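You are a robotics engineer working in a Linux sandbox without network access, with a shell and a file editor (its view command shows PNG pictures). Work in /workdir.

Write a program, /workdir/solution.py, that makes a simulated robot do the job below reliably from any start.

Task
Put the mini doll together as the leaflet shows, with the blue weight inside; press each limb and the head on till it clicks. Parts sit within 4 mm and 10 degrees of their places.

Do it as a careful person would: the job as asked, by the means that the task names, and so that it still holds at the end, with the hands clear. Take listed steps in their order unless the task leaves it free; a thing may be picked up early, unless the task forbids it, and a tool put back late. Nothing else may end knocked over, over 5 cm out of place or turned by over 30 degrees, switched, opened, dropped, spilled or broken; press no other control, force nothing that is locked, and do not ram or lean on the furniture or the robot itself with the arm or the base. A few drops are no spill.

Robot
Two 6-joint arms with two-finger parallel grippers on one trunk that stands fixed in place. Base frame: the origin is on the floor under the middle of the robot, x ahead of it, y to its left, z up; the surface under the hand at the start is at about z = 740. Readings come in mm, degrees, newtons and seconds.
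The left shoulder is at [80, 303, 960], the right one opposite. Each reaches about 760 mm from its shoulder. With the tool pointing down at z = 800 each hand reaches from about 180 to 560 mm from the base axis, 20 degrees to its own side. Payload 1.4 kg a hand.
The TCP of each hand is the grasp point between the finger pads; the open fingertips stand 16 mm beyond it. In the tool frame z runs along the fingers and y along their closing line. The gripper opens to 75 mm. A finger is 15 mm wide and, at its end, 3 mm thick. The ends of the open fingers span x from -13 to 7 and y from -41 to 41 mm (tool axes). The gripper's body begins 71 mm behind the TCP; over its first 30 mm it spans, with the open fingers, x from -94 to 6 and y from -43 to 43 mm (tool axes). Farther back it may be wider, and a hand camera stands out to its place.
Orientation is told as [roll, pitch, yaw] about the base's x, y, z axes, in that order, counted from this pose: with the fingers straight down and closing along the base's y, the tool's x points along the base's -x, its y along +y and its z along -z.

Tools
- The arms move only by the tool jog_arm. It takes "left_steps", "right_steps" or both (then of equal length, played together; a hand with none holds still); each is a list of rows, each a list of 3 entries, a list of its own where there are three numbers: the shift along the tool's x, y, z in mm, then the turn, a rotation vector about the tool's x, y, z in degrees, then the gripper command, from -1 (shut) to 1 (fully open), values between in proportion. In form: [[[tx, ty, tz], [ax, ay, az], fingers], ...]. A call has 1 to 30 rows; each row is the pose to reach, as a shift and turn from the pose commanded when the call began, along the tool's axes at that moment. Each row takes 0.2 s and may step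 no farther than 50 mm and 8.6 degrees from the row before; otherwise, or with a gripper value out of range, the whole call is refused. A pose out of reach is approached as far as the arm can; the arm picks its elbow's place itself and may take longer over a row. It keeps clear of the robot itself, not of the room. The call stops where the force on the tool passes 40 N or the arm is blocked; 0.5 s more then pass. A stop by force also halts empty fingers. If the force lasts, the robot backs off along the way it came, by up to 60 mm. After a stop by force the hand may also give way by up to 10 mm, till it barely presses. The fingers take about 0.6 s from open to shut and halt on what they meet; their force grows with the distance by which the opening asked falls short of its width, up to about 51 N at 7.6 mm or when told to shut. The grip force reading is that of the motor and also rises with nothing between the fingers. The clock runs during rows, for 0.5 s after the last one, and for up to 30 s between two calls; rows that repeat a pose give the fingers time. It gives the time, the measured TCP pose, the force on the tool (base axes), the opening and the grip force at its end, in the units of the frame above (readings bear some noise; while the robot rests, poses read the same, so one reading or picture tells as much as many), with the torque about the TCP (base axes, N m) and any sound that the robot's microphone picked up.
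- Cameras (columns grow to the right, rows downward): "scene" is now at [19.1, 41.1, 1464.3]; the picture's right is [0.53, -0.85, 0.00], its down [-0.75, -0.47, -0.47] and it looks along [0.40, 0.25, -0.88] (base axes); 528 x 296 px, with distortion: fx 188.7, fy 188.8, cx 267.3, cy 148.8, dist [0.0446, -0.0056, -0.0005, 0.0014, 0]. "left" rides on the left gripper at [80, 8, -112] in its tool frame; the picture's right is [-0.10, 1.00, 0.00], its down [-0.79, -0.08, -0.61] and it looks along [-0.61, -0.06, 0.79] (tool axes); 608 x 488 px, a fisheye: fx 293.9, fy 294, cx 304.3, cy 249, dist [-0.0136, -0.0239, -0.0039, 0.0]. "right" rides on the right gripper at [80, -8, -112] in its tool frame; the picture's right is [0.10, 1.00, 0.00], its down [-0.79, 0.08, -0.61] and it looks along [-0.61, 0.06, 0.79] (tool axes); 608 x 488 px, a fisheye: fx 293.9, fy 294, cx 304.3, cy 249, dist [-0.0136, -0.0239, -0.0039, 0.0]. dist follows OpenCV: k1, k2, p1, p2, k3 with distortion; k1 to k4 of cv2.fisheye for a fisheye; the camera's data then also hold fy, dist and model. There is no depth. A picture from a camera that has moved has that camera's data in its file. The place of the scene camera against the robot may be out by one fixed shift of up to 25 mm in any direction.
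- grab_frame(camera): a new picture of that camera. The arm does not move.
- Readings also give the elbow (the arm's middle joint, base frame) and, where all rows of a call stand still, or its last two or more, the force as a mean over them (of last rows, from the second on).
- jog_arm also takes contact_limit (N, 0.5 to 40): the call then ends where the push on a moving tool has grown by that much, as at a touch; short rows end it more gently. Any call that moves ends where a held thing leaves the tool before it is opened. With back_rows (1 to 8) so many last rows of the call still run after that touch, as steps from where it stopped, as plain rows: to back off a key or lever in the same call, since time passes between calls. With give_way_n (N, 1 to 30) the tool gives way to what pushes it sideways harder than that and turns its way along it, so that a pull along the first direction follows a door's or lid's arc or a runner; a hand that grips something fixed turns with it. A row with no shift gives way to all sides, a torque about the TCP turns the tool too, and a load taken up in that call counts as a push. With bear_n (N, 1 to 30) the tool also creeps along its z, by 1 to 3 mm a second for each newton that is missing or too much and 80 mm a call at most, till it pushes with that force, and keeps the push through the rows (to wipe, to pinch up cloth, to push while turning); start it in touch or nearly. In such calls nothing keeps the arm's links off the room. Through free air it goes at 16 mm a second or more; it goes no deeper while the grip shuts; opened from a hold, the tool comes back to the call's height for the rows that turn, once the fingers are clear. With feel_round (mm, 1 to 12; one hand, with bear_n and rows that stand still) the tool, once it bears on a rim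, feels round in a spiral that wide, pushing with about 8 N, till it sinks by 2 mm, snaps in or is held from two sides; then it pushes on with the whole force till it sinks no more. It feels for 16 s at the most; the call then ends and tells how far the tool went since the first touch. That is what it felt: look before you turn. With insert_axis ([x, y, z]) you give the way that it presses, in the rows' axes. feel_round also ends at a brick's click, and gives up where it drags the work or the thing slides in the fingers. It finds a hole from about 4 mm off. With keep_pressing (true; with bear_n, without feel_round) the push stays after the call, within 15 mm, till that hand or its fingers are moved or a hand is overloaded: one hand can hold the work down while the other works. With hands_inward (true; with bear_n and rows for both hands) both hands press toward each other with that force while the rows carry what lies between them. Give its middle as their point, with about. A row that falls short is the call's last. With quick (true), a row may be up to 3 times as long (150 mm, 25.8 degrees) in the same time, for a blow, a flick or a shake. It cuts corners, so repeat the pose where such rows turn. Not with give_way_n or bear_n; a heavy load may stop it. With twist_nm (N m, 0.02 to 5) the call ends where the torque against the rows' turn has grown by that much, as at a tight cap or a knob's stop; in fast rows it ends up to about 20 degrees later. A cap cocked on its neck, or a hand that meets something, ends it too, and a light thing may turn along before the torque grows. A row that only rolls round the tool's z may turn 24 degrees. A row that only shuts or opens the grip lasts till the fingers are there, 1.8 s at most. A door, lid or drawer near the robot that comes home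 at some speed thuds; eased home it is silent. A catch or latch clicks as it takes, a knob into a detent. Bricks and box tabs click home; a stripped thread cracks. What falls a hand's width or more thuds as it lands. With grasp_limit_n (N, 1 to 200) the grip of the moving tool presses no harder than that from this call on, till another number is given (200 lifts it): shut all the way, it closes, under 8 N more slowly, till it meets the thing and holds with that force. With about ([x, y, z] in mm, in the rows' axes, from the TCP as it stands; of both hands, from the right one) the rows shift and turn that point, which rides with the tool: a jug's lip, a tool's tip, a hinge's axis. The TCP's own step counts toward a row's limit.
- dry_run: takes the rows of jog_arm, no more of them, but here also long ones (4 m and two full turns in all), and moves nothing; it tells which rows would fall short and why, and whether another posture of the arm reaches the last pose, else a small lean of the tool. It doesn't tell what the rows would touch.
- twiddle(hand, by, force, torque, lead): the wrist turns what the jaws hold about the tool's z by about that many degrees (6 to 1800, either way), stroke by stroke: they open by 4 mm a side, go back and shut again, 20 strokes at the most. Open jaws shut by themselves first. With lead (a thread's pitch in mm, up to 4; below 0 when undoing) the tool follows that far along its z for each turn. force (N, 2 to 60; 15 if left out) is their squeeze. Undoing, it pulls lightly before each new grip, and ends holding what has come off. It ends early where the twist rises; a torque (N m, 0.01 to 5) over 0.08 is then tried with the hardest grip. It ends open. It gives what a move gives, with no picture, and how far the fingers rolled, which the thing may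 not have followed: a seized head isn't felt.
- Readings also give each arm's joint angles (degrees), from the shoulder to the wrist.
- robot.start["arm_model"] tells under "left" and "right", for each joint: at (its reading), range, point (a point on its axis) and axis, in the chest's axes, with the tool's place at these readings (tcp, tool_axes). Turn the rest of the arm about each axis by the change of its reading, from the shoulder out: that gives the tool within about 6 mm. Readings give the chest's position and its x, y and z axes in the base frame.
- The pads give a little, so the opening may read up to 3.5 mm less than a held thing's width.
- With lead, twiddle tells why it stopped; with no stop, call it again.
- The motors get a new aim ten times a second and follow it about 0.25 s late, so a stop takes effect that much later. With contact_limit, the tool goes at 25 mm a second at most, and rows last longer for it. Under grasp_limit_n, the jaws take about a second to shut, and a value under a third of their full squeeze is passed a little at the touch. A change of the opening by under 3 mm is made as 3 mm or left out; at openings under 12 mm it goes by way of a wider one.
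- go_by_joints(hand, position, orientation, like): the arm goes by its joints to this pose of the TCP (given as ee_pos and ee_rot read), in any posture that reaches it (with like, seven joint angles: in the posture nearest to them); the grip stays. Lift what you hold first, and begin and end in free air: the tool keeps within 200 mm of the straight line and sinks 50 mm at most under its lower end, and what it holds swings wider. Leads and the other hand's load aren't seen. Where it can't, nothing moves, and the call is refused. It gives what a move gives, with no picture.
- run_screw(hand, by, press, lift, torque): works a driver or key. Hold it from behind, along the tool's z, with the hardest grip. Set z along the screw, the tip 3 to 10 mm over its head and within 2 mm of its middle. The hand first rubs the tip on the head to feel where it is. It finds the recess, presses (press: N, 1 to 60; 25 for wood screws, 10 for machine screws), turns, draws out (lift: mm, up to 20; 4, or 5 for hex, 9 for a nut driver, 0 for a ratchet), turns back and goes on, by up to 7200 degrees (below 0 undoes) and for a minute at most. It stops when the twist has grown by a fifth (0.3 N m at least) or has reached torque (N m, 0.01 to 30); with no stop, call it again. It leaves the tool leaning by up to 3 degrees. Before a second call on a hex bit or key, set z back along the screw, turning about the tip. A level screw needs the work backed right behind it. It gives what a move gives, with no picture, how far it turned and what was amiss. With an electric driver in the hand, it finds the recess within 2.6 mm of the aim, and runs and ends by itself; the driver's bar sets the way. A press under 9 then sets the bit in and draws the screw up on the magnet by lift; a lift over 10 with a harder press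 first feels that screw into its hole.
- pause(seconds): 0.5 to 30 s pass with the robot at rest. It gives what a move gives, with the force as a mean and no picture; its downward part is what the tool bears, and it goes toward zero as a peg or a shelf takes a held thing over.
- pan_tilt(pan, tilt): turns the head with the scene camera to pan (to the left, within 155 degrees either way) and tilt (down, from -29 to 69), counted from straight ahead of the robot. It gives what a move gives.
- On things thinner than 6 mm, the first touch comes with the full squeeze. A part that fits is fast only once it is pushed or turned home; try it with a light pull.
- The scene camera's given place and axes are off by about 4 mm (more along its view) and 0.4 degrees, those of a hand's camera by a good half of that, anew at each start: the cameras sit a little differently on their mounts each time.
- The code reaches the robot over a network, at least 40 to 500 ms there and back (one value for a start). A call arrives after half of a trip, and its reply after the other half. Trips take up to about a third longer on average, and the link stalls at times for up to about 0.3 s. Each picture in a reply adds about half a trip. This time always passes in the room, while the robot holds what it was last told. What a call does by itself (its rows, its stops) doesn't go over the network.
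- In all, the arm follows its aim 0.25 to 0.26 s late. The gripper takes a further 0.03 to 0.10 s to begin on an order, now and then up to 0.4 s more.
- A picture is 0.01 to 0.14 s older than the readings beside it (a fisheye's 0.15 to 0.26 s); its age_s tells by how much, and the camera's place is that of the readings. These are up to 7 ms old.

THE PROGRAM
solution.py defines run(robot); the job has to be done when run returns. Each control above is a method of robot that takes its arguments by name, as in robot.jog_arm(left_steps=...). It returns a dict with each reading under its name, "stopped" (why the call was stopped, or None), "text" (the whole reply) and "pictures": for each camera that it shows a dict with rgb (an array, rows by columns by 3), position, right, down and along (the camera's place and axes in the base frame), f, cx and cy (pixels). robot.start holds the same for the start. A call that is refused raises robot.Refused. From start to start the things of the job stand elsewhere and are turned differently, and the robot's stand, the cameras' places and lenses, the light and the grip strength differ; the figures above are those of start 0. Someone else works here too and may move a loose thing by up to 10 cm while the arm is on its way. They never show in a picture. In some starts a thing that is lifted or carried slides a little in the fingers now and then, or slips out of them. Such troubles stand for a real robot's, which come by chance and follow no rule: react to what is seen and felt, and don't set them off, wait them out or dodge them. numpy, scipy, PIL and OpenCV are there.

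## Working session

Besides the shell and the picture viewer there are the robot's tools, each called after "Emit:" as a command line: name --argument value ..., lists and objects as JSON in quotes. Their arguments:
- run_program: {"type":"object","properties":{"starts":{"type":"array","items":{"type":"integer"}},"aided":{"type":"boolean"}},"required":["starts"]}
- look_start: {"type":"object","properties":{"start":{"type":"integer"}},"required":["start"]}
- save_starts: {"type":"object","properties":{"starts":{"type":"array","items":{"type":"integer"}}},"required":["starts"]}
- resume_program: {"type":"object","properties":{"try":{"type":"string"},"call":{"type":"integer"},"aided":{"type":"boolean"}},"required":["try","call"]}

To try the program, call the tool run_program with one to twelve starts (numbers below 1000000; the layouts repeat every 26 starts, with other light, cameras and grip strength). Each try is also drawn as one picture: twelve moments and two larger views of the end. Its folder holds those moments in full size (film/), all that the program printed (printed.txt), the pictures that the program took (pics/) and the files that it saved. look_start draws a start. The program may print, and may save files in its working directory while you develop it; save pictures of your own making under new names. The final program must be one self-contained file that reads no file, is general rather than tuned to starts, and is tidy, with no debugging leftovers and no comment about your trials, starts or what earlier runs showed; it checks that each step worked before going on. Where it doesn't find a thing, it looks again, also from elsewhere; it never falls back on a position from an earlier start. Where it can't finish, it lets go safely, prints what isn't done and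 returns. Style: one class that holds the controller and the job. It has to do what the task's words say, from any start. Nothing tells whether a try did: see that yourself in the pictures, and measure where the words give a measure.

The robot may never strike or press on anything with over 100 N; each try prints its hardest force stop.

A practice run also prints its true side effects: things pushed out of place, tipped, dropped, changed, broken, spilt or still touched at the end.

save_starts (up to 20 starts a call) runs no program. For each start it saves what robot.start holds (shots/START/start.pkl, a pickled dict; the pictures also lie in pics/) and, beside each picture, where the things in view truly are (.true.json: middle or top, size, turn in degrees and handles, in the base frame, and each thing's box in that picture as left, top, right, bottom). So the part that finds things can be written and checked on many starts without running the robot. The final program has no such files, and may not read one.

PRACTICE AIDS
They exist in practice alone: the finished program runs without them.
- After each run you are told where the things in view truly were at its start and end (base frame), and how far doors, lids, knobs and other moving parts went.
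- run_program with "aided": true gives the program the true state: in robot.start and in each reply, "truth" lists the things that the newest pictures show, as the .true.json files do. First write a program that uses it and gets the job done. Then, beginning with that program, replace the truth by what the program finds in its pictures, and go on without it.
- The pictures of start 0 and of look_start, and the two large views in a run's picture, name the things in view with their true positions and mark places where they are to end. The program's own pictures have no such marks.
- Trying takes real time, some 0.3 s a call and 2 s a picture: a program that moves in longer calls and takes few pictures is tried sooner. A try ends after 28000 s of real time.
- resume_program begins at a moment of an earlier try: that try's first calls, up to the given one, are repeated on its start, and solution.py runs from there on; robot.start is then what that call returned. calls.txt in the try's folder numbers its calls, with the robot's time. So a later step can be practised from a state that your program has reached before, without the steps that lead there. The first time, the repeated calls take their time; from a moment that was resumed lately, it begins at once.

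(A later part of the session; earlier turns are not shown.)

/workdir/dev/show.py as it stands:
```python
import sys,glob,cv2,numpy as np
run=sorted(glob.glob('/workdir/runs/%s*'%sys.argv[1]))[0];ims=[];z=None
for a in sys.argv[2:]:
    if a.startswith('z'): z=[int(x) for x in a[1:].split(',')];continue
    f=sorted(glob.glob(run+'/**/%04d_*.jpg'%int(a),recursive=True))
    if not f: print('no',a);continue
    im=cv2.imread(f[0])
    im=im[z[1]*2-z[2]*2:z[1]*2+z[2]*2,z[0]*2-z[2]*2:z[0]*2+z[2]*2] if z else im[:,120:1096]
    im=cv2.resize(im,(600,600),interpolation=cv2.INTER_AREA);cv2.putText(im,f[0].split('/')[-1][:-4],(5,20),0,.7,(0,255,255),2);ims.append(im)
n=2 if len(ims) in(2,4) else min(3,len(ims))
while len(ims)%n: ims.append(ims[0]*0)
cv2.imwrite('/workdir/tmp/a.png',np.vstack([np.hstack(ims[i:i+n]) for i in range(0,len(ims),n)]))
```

View /workdir/tmp/a.png

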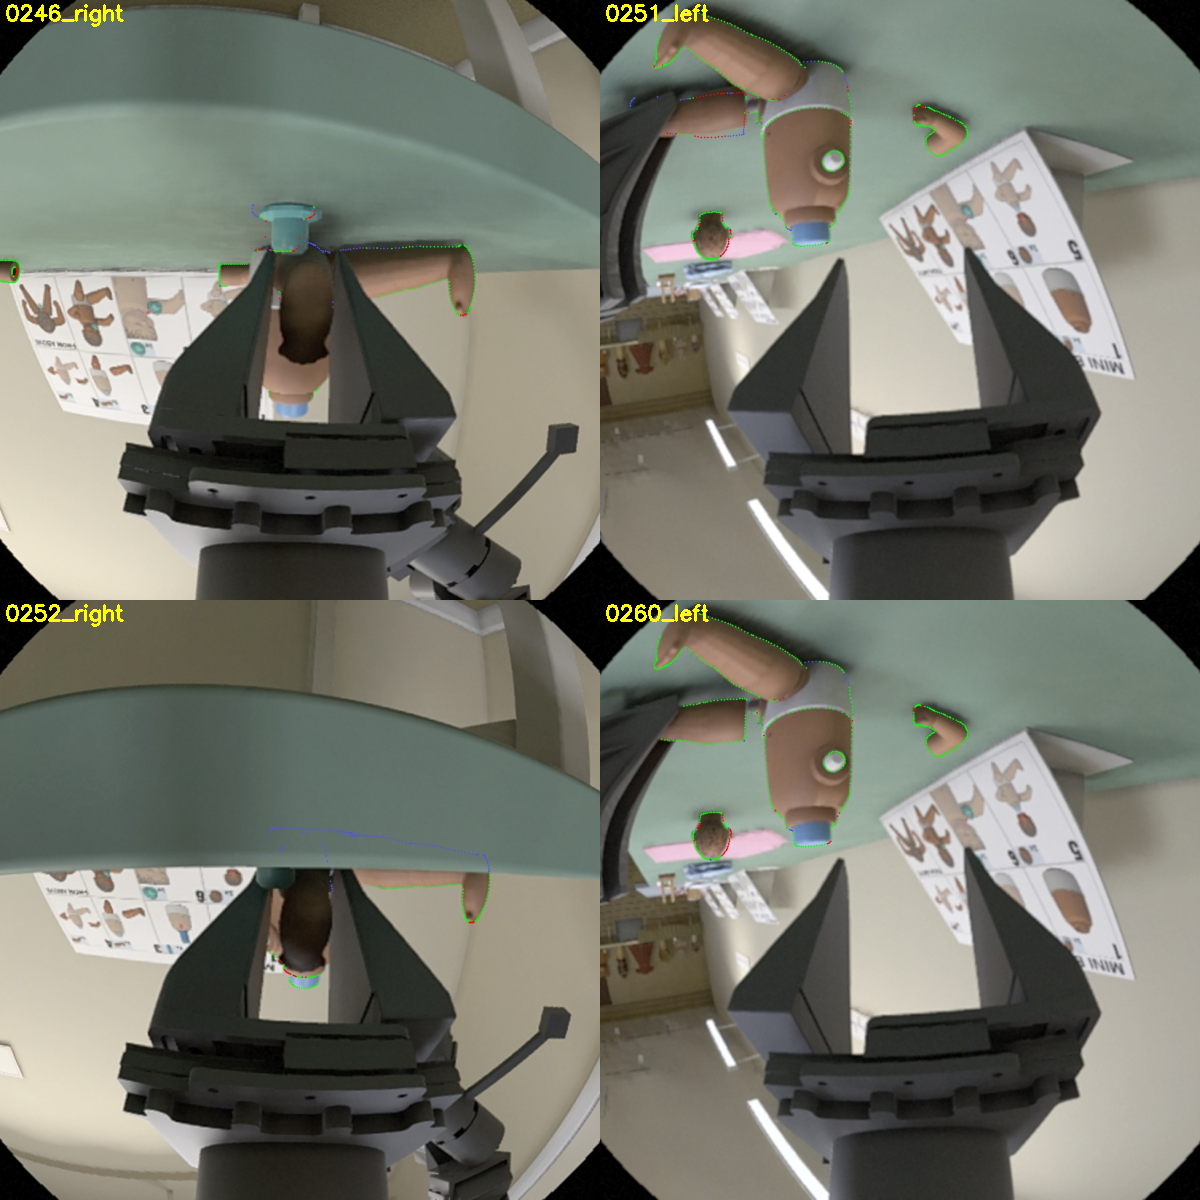

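```bash
cd /workdir/dev; sed '/^Traceback/,$d' ../runs/045_start3/printed.txt | sed -n '/^#208 done/,/^#440/p' | cut -c1-170 | head -90; export OMP_NUM_THREADS=1; python3 show.py 045_start3 225 236 240 254 258 310
```

```text
#208 done leg [ 0.79  0.03 -0.15 -0.31  0.02 -0.58]
#208 PICK left leg at [ 299.17 -133.99  753.88   -1.29   -0.91 -151.71] tilt 16
#211 look left True head:0.94/131/0 leg:0.94/339/12 sooth:0.71/77/1
#213 look left True leg:0.96/413/0 sooth:0.82/64/1
#215 look left True leg:0.96/469/0 sooth:0.89/59/0
#219 look left True leg:0.95/504/1 sooth:0.86/59/0
#224 look left True leg:0.94/440/0 sooth:0.87/57/0
#226 picked 23.1 [ 0.29  0.23  2.97  0.65  0.52 -0.41]
#226 PUT [ 295.78 -121.92  753.6     0.     -0.     44.98]
#227 STOPPED stopped in row 9 (left hand): the held thing left the tool; the commanded pose is now the measured one
#227 FORGET leg
Setback: the leg slipped out
#227 RECOVER [('prepare', 2256), ('prepare', 1825), ('restage', 1749), ('move', 1731), ('put_down', 2251), ('put_down', 1901), ('travel', 1489), ('check', 1498)]
#236 FOUND leg [ 444.  122.  754.   -1.   -0. -149.] merit 1.00
#236 look left True leg:1.11/95/0 leg:1.12/95/0 lefta:0.93/186/1 right:0.94/186/1
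#236 JOB leg
#236 PICK left leg at [ 443.68  122.24  753.61   -0.62   -0.15 -149.01] tilt 48
#239 look left True torso:0.84/392/0 weigh:0.95/44/0 leg:0.98/193/0 leg:0.97/227/2 right:0.95/217/0
#242 look left True torso:0.77/372/0 weigh:0.96/45/0 leg:0.98/229/0 leg:0.99/228/0 right:0.87/380/1
#244 look left True torso:0.72/214/0 leg:0.95/214/0 leg:0.96/216/0 right:0.84/396/1
#247 look left True torso:0.72/156/0 leg:0.91/206/0 leg:0.90/193/0 right:0.83/322/2
#251 look left True torso:0.71/46/0 leg:0.92/160/0 leg:0.92/155/0 right:0.80/339/2
#252 picked 24.7 [ 0.04  0.45 -0.33 -0.87 -0.32 -0.55]
#255 look left False !torso:0.09/234/1 !weigh:0.00/39/0 !leg:0.00/266/0 !leg:0.30/48/0 lefta:0.87/160/0 right:0.90/171/2
#256 look left False !torso:0.05/238/0 !weigh:0.00/41/0 !leg:0.00/266/0 !leg:0.44/38/0 lefta:0.87/160/0 right:0.91/168/0
#257 look left True !torso:0.05/183/0 !leg:0.00/263/0 leg:0.85/130/1 lefta:0.87/160/0 right:0.90/170/0
#258 look left False !torso:0.05/186/0 !leg:0.00/264/0 leg:0.84/128/0 lefta:0.87/160/0 right:0.90/170/0
#259 look left False !torso:0.04/185/0 head:0.91/76/2 !leg:0.13/225/4 leg:0.86/124/0 lefta:0.91/153/1 right:0.92/171/0
#259 FORGET torso
Setback: the torso is not where it was
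#259 RECOVER [('assemble', 2264), ('assemble', 2042), ('find_in_place', 1840)]
#264 STOPPED stopped in row 11 (left hand): the held thing left the tool; the commanded pose is now the measured one
#266 FORGET leg
Setback: the leg slipped out
#266 RECOVER [('search', 1585), ('visit', 1571), ('park', 1508), ('travel', 1489), ('check', 1498)]
#273 look left True 
#276 look left True right:1.02/36/1
#278 look left True lefta:0.92/146/0 right:1.02/86/0
#280 look left True !right:0.29/21/0
#283 look left True head:0.92/123/0 lefta:0.90/196/0 right:0.93/207/0
#288 look left True 
#292 look left True right:0.88/162/0
#295 FOUND leg [ 276.  -93.  754.   -0.    0. -121.] merit 1.00
#295 look left True head:0.99/159/0 leg:1.08/189/0 lefta:0.93/197/1 right:0.89/214/1 sooth:0.90/56/0
#298 look left True 
#301 look left True lefta:0.86/183/0 right:0.95/198/0
#303 look left True right:0.94/104/0
#306 look left True lefta:0.88/114/0 right:0.86/132/0
#310 FOUND torso [ 311.  166.  770. -125.   32. -115.] merit 0.79
#310 look left True torso:0.90/250/10 !weigh:0.33/28/0 leg:0.97/60/0 lefta:0.95/175/0 right:0.93/207/1
#310 PICK left torso at [ 311.26  166.79  770.12 -124.92   32.47 -115.19] tilt -24
#313 look left True torso:0.89/524/8 !weigh:0.33/36/0 leg:0.94/328/1 leg:0.97/175/2 lefta:0.93/151/1 right:0.93/139/3
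#316 look left True torso:0.83/595/3 !weigh:0.24/43/0 leg:0.93/393/1 leg:0.98/144/0 lefta:0.90/171/0 right:0.94/154/0
#318 look left True torso:0.80/622/1 leg:0.88/454/0 lefta:0.85/174/0 right:0.93/208/0
#320 look left True torso:0.80/607/0 leg:0.84/473/0 lefta:0.80/175/0 right:0.87/220/0
#324 look left True torso:0.80/537/0 leg:0.83/492/0 lefta:0.85/175/0 right:0.85/221/2
#325 STOPPED stopped in row 6 (left hand): the held thing left the tool; the commanded pose is now the measured one
Setback: the left hand was stopped
#325 RECOVER [('prepare', 2256), ('prepare', 1817), ('place_doll', 1785), ('move', 1730), ('pick', 2248), ('pick', 1882), ('check', 1500)]
#330 FORGET torso
#338 look left True 
#340 look left True 
#342 look left True 
#345 look left True right:0.92/162/0
#347 look left True 
#350 look left True head:0.98/160/0 leg:1.12/192/1 lefta:0.93/196/0 right:0.89/215/0 sooth:0.88/32/0
#354 look left True 
#357 look left True lefta:0.86/151/0 right:0.96/162/0
#360 look left True lefta:0.88/171/0 right:0.94/200/0
#363 look left True lefta:0.86/132/2 !right:0.50/129/2
#366 look left True leg:0.97/182/1 lefta:0.90/130/0 right:0.97/132/1 sooth:0.95/28/0
#369 look left True !right:0.49/99/0
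#372 FOUND torso [ 312.  159.  770. -125.   30. -114.] merit 0.77
#372 look left True torso:0.90/244/10 !weigh:0.36/25/0 leg:0.97/32/0 lefta:0.96/174/0 right:0.93/206/1
#372 PICK left torso at [ 311.91  159.44  770.1  -124.66   29.73 -114.38] tilt -24
#374 look left True torso:0.88/500/6 !weigh:0.27/39/0 leg:0.95/324/0 leg:0.98/178/1 lefta:0.98/152/0 right:0.99/148/1
#376 look left True torso:0.83/595/3 !weigh:0.27/43/0 leg:0.95/396/1 leg:0.97/145/0 lefta:0.90/170/0 right:0.97/158/0
#378 look left True torso:0.80/633/3 leg:0.88/452/0 lefta:0.86/177/0 right:0.94/213/1
#380 look left True torso:0.79/601/0 leg:0.85/472/0 lefta:0.84/178/0 right:0.88/225/0
#384 look left True torso:0.80/544/0 leg:0.85/480/0 lefta:0.82/179/0 right:0.87/225/2
#386 picked 66.8 [ 1.35 -1.02 -1.19  0.36 -0.52  0.03]
#386 PUT [463.86 121.62 741.32  11.08  -5.05 169.74]
#387 STOPPED stopped in row 23 (left hand): the held thing left the tool; the commanded pose is now the measured one
#387 jog_arm ['heard: thud']
Setback: the left hand was stopped
#387 RECOVER [('prepare', 2256), ('prepare', 1817), ('place_doll', 1785), ('move', 1731), ('put_down', 2251), ('put_down', 1901), ('travel', 1489), ('check', 1500)]
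#390 FORGET torso
#396 look left True 
#400 look left True 
#402 look left True 
no 225
no 240
no 254
```

View /workdir/tmp/a.png

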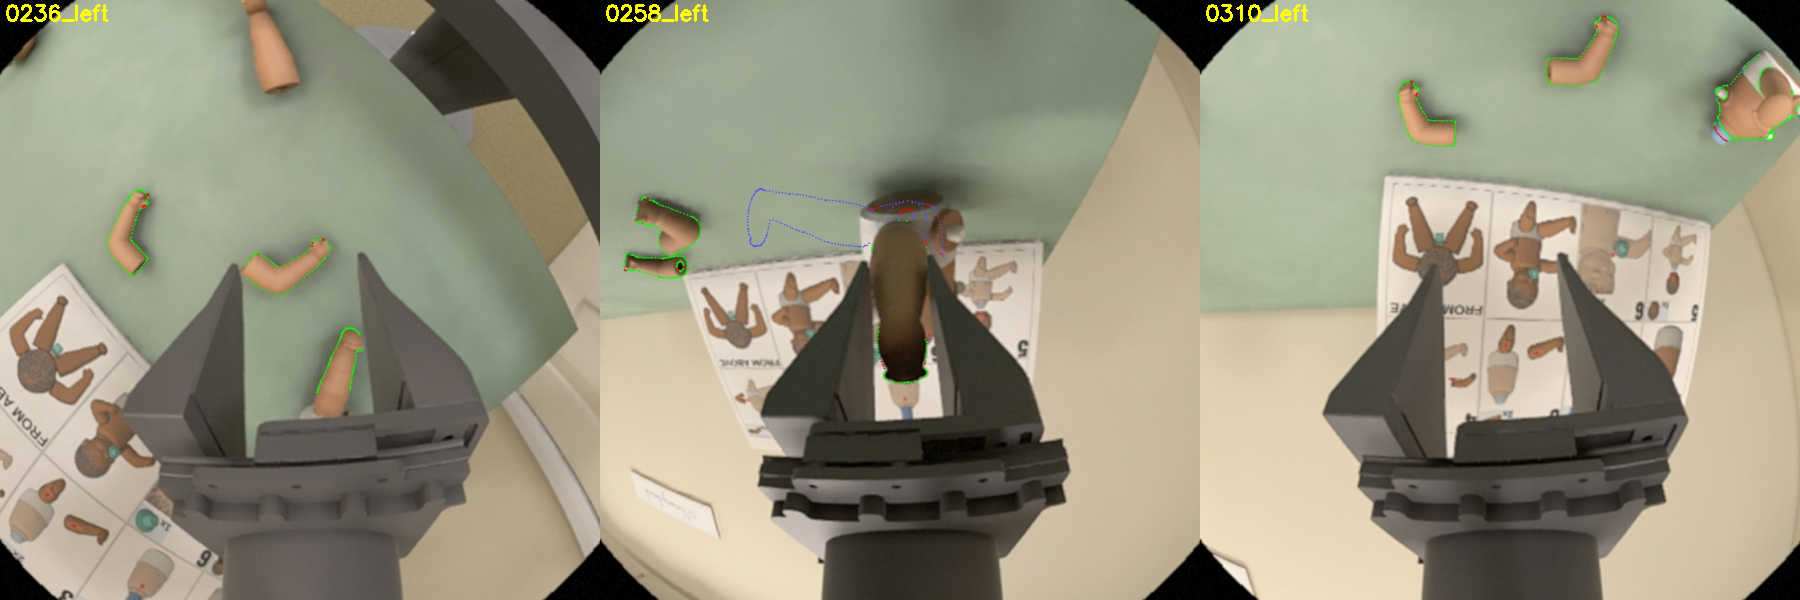

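```bash
cd /workdir/dev; sed -n '/^#297 done/,/^#356/p' ../runs/045_start4/printed.txt | cut -c1-150 | head -22; echo; sed -n '/^#71 PICK/,/^#171/p' ../runs/045_start5/printed.txt | cut -c1-150 | head -48;  sed -n '/^#664 PICK/,/^#739/p' ../runs/045_start5/printed.txt | cut -c1-150; grep -h " picked " ../runs/045*/printed.txt | wc -l
```

```text
#297 done leg [ 0.6  -0.04 -0.22  0.01 -0.23  0.4 ]
#297 PICK left left arm at [ 655.86  121.44  751.68    5.71   -1.17 -110.76] tilt 40
#303 look left True lefta:0.93/246/1 sooth:0.87/104/0
#305 look left True head:0.95/314/0 lefta:0.90/256/4 sooth:0.89/92/0
#307 look left True head:0.90/254/3 lefta:0.92/162/2 sooth:0.90/84/0
#309 look left True head:0.84/340/1 lefta:0.92/112/0 sooth:0.83/74/0
#311 STOPPED stopped in row 1 (left hand): the held thing left the tool; the commanded pose is now the measured one
Setback: the left hand was stopped
#312 RECOVER [('prepare', 2256), ('prepare', 1825), ('restage', 1749), ('move', 1730), ('pick', 2248), ('pick', 1879), ('grip', 1861), ('check', 1500)
#317 PICK left right arm at [535.15 321.13 751.96  -5.14  -0.07  93.27] tilt 24
#321 look left True head:0.98/162/2 !lefta:0.14/44/0 right:0.92/278/6 sooth:0.96/18/0
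#324 look left True head:0.98/98/0 right:0.89/310/1 sooth:0.96/30/0
#326 look left True head:1.02/69/0 right:0.88/348/1
#328 look left True head:1.04/53/0 right:0.87/356/0
#331 look left True head:1.03/26/0 right:0.85/285/0
#333 picked 22.9 [-0.8  -0.74  3.77 -0.55 -0.61 -0.46]
#333 PUT [534.51 331.72 752.4   -5.77  -3.21 149.81]
#335 look left True head:0.91/192/1 leg:0.88/89/0 !lefta:0.36/103/0 right:0.88/280/0 !sooth:0.82/16/0
#338 look left True torso:0.79/159/0 head:0.92/205/1 !weigh:0.99/20/0 leg:0.91/85/0 lefta:0.58/62/0 right:0.89/281/0
#348 look left True torso:0.80/173/0 head:0.88/209/0 !weigh:0.98/21/0 leg:0.90/68/0 right:0.88/343/0
#350 look left True head:0.94/191/0 leg:0.93/89/0 !lefta:0.52/58/0 right:0.91/270/0 !sooth:0.81/16/0
#350 put [ 1.26 -0.61 -0.5   0.22 -0.98 -0.5 ]

#71 PICK left weight at [536.16 214.23 740.27  -0.06  -0.11  -0.78] tilt 16
#74 look left True torso:0.82/387/1 head:0.92/123/1 weigh:0.87/165/0 leg:0.93/192/7 leg:0.98/67/0 lefta:0.96/91/1 right:0.89/185/11
#77 look left True torso:0.78/372/0 head:1.01/76/0 weigh:0.87/210/1 leg:0.91/200/4 leg:0.98/39/0 lefta:0.88/101/0 right:0.90/131/3
#80 look left True torso:0.75/322/0 head:1.03/40/0 weigh:0.84/241/0 leg:0.89/211/0 leg:0.98/30/0 lefta:0.85/106/0
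#83 look left True torso:0.71/299/0 !head:1.03/22/0 weigh:0.88/253/0 leg:0.87/199/0 leg:0.92/31/0 lefta:0.86/104/0
#86 look left True torso:0.74/340/1 weigh:0.80/184/0 leg:0.86/192/0 leg:0.90/60/0 lefta:0.82/51/0
#87 picked 20.9 [ 0.64 -0.68  6.6  -0.11 -0.17  0.12]
#90 look left True torso:0.84/424/1 head:0.96/136/0 weigh:0.98/184/0 leg:0.96/151/0 lefta:0.91/165/0
#91 look left True torso:0.87/421/0 head:0.96/136/0 weigh:0.98/184/0 leg:0.95/151/0 lefta:0.91/165/0
Setback: the weight has slid in the fingers
#91 RECOVER [('assemble', 2264), ('assemble', 2046)]
#94 PICK left weight at [471.94  65.17 871.29   0.72   0.35   0.83] tilt 15
#94 picked 20.8 [0. 0. 0. 0. 0. 0.]
#94 PUT [444.08 154.79 740.    -0.    -0.    16.15]
#97 look left True torso:0.83/228/0 head:0.79/36/0 weigh:0.98/182/0 leg:0.95/253/2 leg:1.00/130/0 lefta:0.92/74/1
#100 look left True torso:0.73/234/0 weigh:0.96/177/0 leg:0.96/297/0 leg:0.97/125/0 lefta:0.82/42/0
#107 look left True torso:0.73/220/0 weigh:0.86/257/0 leg:0.96/335/0 leg:0.96/82/0 lefta:0.95/26/0
#109 look left True torso:0.81/379/1 head:1.00/95/0 weigh:0.82/167/0 leg:0.96/250/0 leg:0.99/107/0 lefta:0.97/32/0
#109 put [-0.39  2.86  0.32 -0.36 -0.27  0.55]
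#109 JOB weight
#109 PICK left weight at [442.91 157.43 740.32  -0.32  -0.32  16.7 ] tilt 16
#111 look left True torso:0.93/555/0 weigh:0.97/163/0 lefta:0.93/146/1 right:0.90/209/0
#113 look left True torso:0.92/699/2 weigh:0.96/211/0 lefta:0.93/156/0 right:0.91/237/0
#116 look left True torso:0.91/815/1 weigh:0.94/241/0 lefta:0.95/156/0 right:0.95/247/0
#118 look left True torso:0.90/862/3 weigh:0.95/251/0 lefta:0.93/155/0 right:0.91/258/0
#124 look left True torso:0.89/870/3 weigh:0.93/189/0 lefta:0.94/157/1 right:0.94/260/0
#125 picked 20.2 [ 0.24  0.34  0.99  0.47 -0.35 -2.12]
#128 look left True torso:0.86/416/0 head:0.94/133/0 weigh:0.95/189/0 leg:0.96/158/0 lefta:0.93/163/0
#129 look left True torso:0.88/419/0 head:0.94/132/0 weigh:0.96/189/0 leg:0.96/158/0 lefta:0.92/163/0
#135 look right True torso:0.83/407/1 head:0.95/139/0 weigh:0.92/174/1 leg:0.97/158/1 leg:0.99/128/1 lefta:0.97/87/0 right:0.89/147/1 sooth:0.92/29/0
#136 look left True torso:0.86/426/2 head:0.95/137/0 weigh:0.98/189/1 leg:0.95/164/0 lefta:0.91/168/0
#136 read [-1.86 -0.37 94.33] seen [-2.19 -0.71 93.51 -0.45  1.05 -3.78] F [ 1.6 -0.3 -1.5]
#140 look right True torso:0.82/393/0 head:0.96/139/0 weigh:0.91/172/1 leg:0.97/158/0 leg:0.98/125/0 lefta:0.97/87/0 right:0.91/147/0 sooth:0.93/29/0
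#141 look left True torso:0.83/446/0 head:0.96/140/0 weigh:0.90/188/0 leg:0.96/181/0 lefta:0.99/156/0
#141 read [ 2.1  -0.73 72.64] seen [ 2.06 -0.61 72.25 -0.01 -0.16  3.27] F [ 3.5 -2.  -0.6]
#146 look right True torso:0.84/396/0 head:0.95/139/0 weigh:0.91/156/0 leg:0.97/158/0 leg:0.99/128/0 lefta:0.97/87/0 right:0.91/147/0 sooth:0.93/29/0
#147 look left True torso:0.82/461/6 head:0.94/141/0 weigh:0.95/188/0 leg:0.93/168/2 lefta:0.96/152/0
#147 read [-0.78 -0.88 72.07] seen [ 1.82 -1.3  72.4  -0.1  -0.14  0.96] F [ 4.1 -2.  -0.6]
#151 look right True torso:0.83/398/0 head:0.96/138/0 weigh:0.90/155/0 leg:0.98/158/0 leg:0.99/128/0 lefta:0.98/87/0 right:0.89/147/0 sooth:0.94/29/0
#152 look left True torso:0.81/442/0 head:0.95/141/0 weigh:0.98/187/0 leg:0.95/167/0 lefta:0.96/154/0
#152 read [-2.13  0.48 72.53] seen [-2.11  0.21 72.53 -0.3   0.04 -1.37] F [ 4.  -2.5  0.4]
#156 look right True torso:0.83/406/0 head:0.96/138/0 weigh:0.90/174/0 leg:0.98/158/0 leg:0.99/128/0 lefta:0.98/87/0 right:0.90/147/0 sooth:0.94/29/0
#157 look left True torso:0.83/443/1 head:0.94/139/0 weigh:0.94/182/0 leg:0.96/175/0 lefta:0.97/157/0
#157 read [-1.08  1.67 75.11] seen [-1.69  1.87 75.29  0.07 -0.06  1.89] F [ 3.2 -1.4 -0.3]
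#161 look right True torso:0.84/400/0 head:0.95/138/0 weigh:0.86/174/0 leg:0.97/158/0 leg:0.99/127/0 lefta:0.97/87/0 right:0.90/148/0 sooth:0.94/29/0
#162 look left True torso:0.82/455/0 head:0.95/140/0 weigh:0.95/182/0 leg:0.98/166/0 lefta:0.97/150/0
#162 read [ 0.01  0.57 74.09] seen [-0.5   0.69 73.85  0.12  0.04 -0.5 ] F [ 3.4 -2.1  0.5]
#164 look right True torso:0.83/397/0 head:0.96/138/0 weigh:0.86/148/0 leg:0.97/158/0 leg:0.98/127/0 lefta:0.97/87/0 right:0.89/148/0 sooth:0.94/29/0
#664 PICK right soother at [632.77 -66.1  739.94  -0.01   0.01   0.65] tilt 40
#668 look right True sooth:0.91/104/2
#671 look right True sooth:0.84/85/4
#675 look right True sooth:0.95/77/0
#677 look right True sooth:0.86/72/0
#683 settle right False 6 [ 0.09 -0.49  1.06 -0.49 -0.9  -0.71] bias [-0.01 -0.17 -0.28 -0.03 -0.1   0.02] band [0.27 0.57 0.39 0.48 0.47 0.35]
#686 look right False !sooth:0.36/53/0
#687 look right False !sooth:0.49/51/0
#688 look right True sooth:0.63/45/0
#689 picked 17.4 [ 0.65  0.84  0.12 -5.91 -9.17 -3.29]
#689 PUT [ 566.54 -151.52  740.     -0.     -0.     95.68]
#692 look right False torso:0.95/44/0 !leg:1.00/22/0 !sooth:0.53/47/0
#693 look right True torso:0.94/44/0 !leg:1.00/21/0 sooth:0.70/47/0
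Setback: no room to set the soother down
#693 RECOVER [('prepare', 2256), ('prepare', 1825), ('restage', 1749), ('move', 1731), ('put_down', 2251), ('put_down', 1905)]
#697 PICK right soother at [ 517.18 -158.56  740.27    1.37    7.98  102.45] tilt 30
#697 picked 17.4 [-0.  0.  0.  0.  0.  0.]
#697 PUT [ 539.2  -156.    740.     -0.     -0.    -50.36]
#701 look right True sooth:0.84/39/0
#704 look right True sooth:0.74/37/0
#711 look right True sooth:0.64/75/0
#713 look right True sooth:0.93/102/0
#713 put [ 0.38  1.02 -0.2   0.26  0.16 -1.22]
#713 JOB soother
#713 PICK right soother at [ 540.23 -155.65  739.8     0.31    0.04  -51.58] tilt -16
#716 look right True sooth:0.99/81/2
#718 look right True sooth:0.99/99/0
#720 look right True sooth:0.97/114/6
#723 look right True sooth:0.90/124/0
#728 look right True sooth:0.96/69/0
#729 STOPPED stopped in row 2 (right hand): the held thing left the tool; the commanded pose is now the measured one
#729 FORGET soother
Setback: the soother slipped out
#729 RECOVER [('assemble', 2264), ('assemble', 2039), ('pick', 2248), ('pick', 1882), ('check', 1498)]
#739 FOUND soother [ 536. -153.  740.   -0.    0.  -49.] merit 0.93
54
```

```bash
cd /workdir/dev; sed -n '/^#390/,/^#492/p' ../runs/045_start3/printed.txt | cut -c1-150 | grep -v "look left True $" | head -40;  export OMP_NUM_THREADS=1; python3 show.py 045_start3 338 350 380 492 507 519 531 538 581
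```

```text
#390 FORGET torso
#405 look left True lefta:0.86/102/0 right:0.94/162/0
#412 look left True lefta:0.88/134/0 right:1.02/140/4
#415 FOUND torso [ 377.   71.  770. -112.   15.  -90.] merit 0.76
#415 look left True torso:0.82/350/4 head:0.98/158/0 leg:0.97/203/0 leg:1.12/189/6 lefta:0.93/195/0 right:0.89/215/0 sooth:0.92/28/0
#415 PICK left torso at [ 376.53   70.42  770.75 -111.7    14.78  -89.5 ] tilt 16
#417 look left True torso:0.81/610/1 !weigh:0.03/32/0 leg:0.97/351/1 lefta:0.87/226/0 right:0.91/231/3
#420 look left True torso:0.77/721/2 !weigh:0.03/29/0 leg:0.95/394/0 lefta:0.92/189/0 right:0.92/286/0
#423 look left True torso:0.73/743/0 leg:0.92/379/0 lefta:0.93/160/0 right:0.88/343/0
#425 look left True torso:0.73/725/0 leg:0.82/342/0 right:0.89/352/0
#429 look left True torso:0.76/655/2 leg:0.90/372/0 right:0.88/343/1
#431 picked 50.2 [ 0.83  0.14 -0.45  0.61 -0.25  5.79]
#431 PUT [407.4  151.14 771.04  89.73 -87.87 111.18]
#434 look left False !torso:0.35/637/19 !leg:0.04/306/1 !leg:0.00/100/0 !lefta:0.85/22/0 !right:0.00/63/0
#435 look left True torso:0.71/657/2 leg:0.88/362/0 !lefta:0.85/22/0 right:0.99/26/0
#438 look left True torso:0.71/661/0 leg:0.87/348/0 right:0.93/87/0
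#446 settle left False 6 [ 0.16 -0.46  1.4  -0.67  0.37 -0.45] bias [-0.02 -0.23 -0.12  0.03 -0.08  0.01] band [0.27 0.5  0.36 0.43 0.47 0.35]
#450 look left False !torso:0.38/739/4 weigh:0.86/39/2 !leg:0.44/324/7 !leg:0.43/46/0 !right:0.08/51/0 !sooth:0.00/27/0
#452 look left True torso:0.48/577/14 !weigh:0.12/36/0 !leg:0.05/353/0 leg:0.96/155/0 lefta:0.89/66/1 right:0.76/170/8
#452 put [-8.76 -6.03  1.11 -1.29  2.21 -7.57]
#452 PICK right torso at [415.85 156.5  767.25  89.91 -79.92 106.83] tilt 48
#457 look right True torso:0.53/621/2 !weigh:0.38/73/0 !leg:0.02/290/0
#462 look right True torso:0.49/608/1 !weigh:0.47/96/0 !leg:0.00/111/0 right:0.72/187/2
#465 look right False !torso:0.37/538/0 !weigh:0.36/104/0 !leg:0.00/48/0 right:0.55/177/0
#466 look right False !torso:0.16/584/4 weigh:0.90/124/7 leg:0.84/52/2
#466 FORGET torso
Setback: the torso is not where it was
#466 RECOVER [('prepare', 2256), ('prepare', 1817), ('place_doll', 1785), ('move', 1730), ('pick', 2248), ('pick', 1879), ('grip', 1854), ('find_in_pl
#472 look right True leg:0.90/203/5 lefta:0.89/196/0 right:0.94/198/9 sooth:0.92/40/0
#475 look right True leg:0.96/187/0 lefta:0.84/167/2 right:0.94/190/0 sooth:0.93/31/0
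#486 look left True head:0.98/157/0 leg:1.10/191/2 lefta:0.93/194/0 right:0.89/212/0 sooth:0.91/27/0
#489 look left True right:0.92/162/0
```

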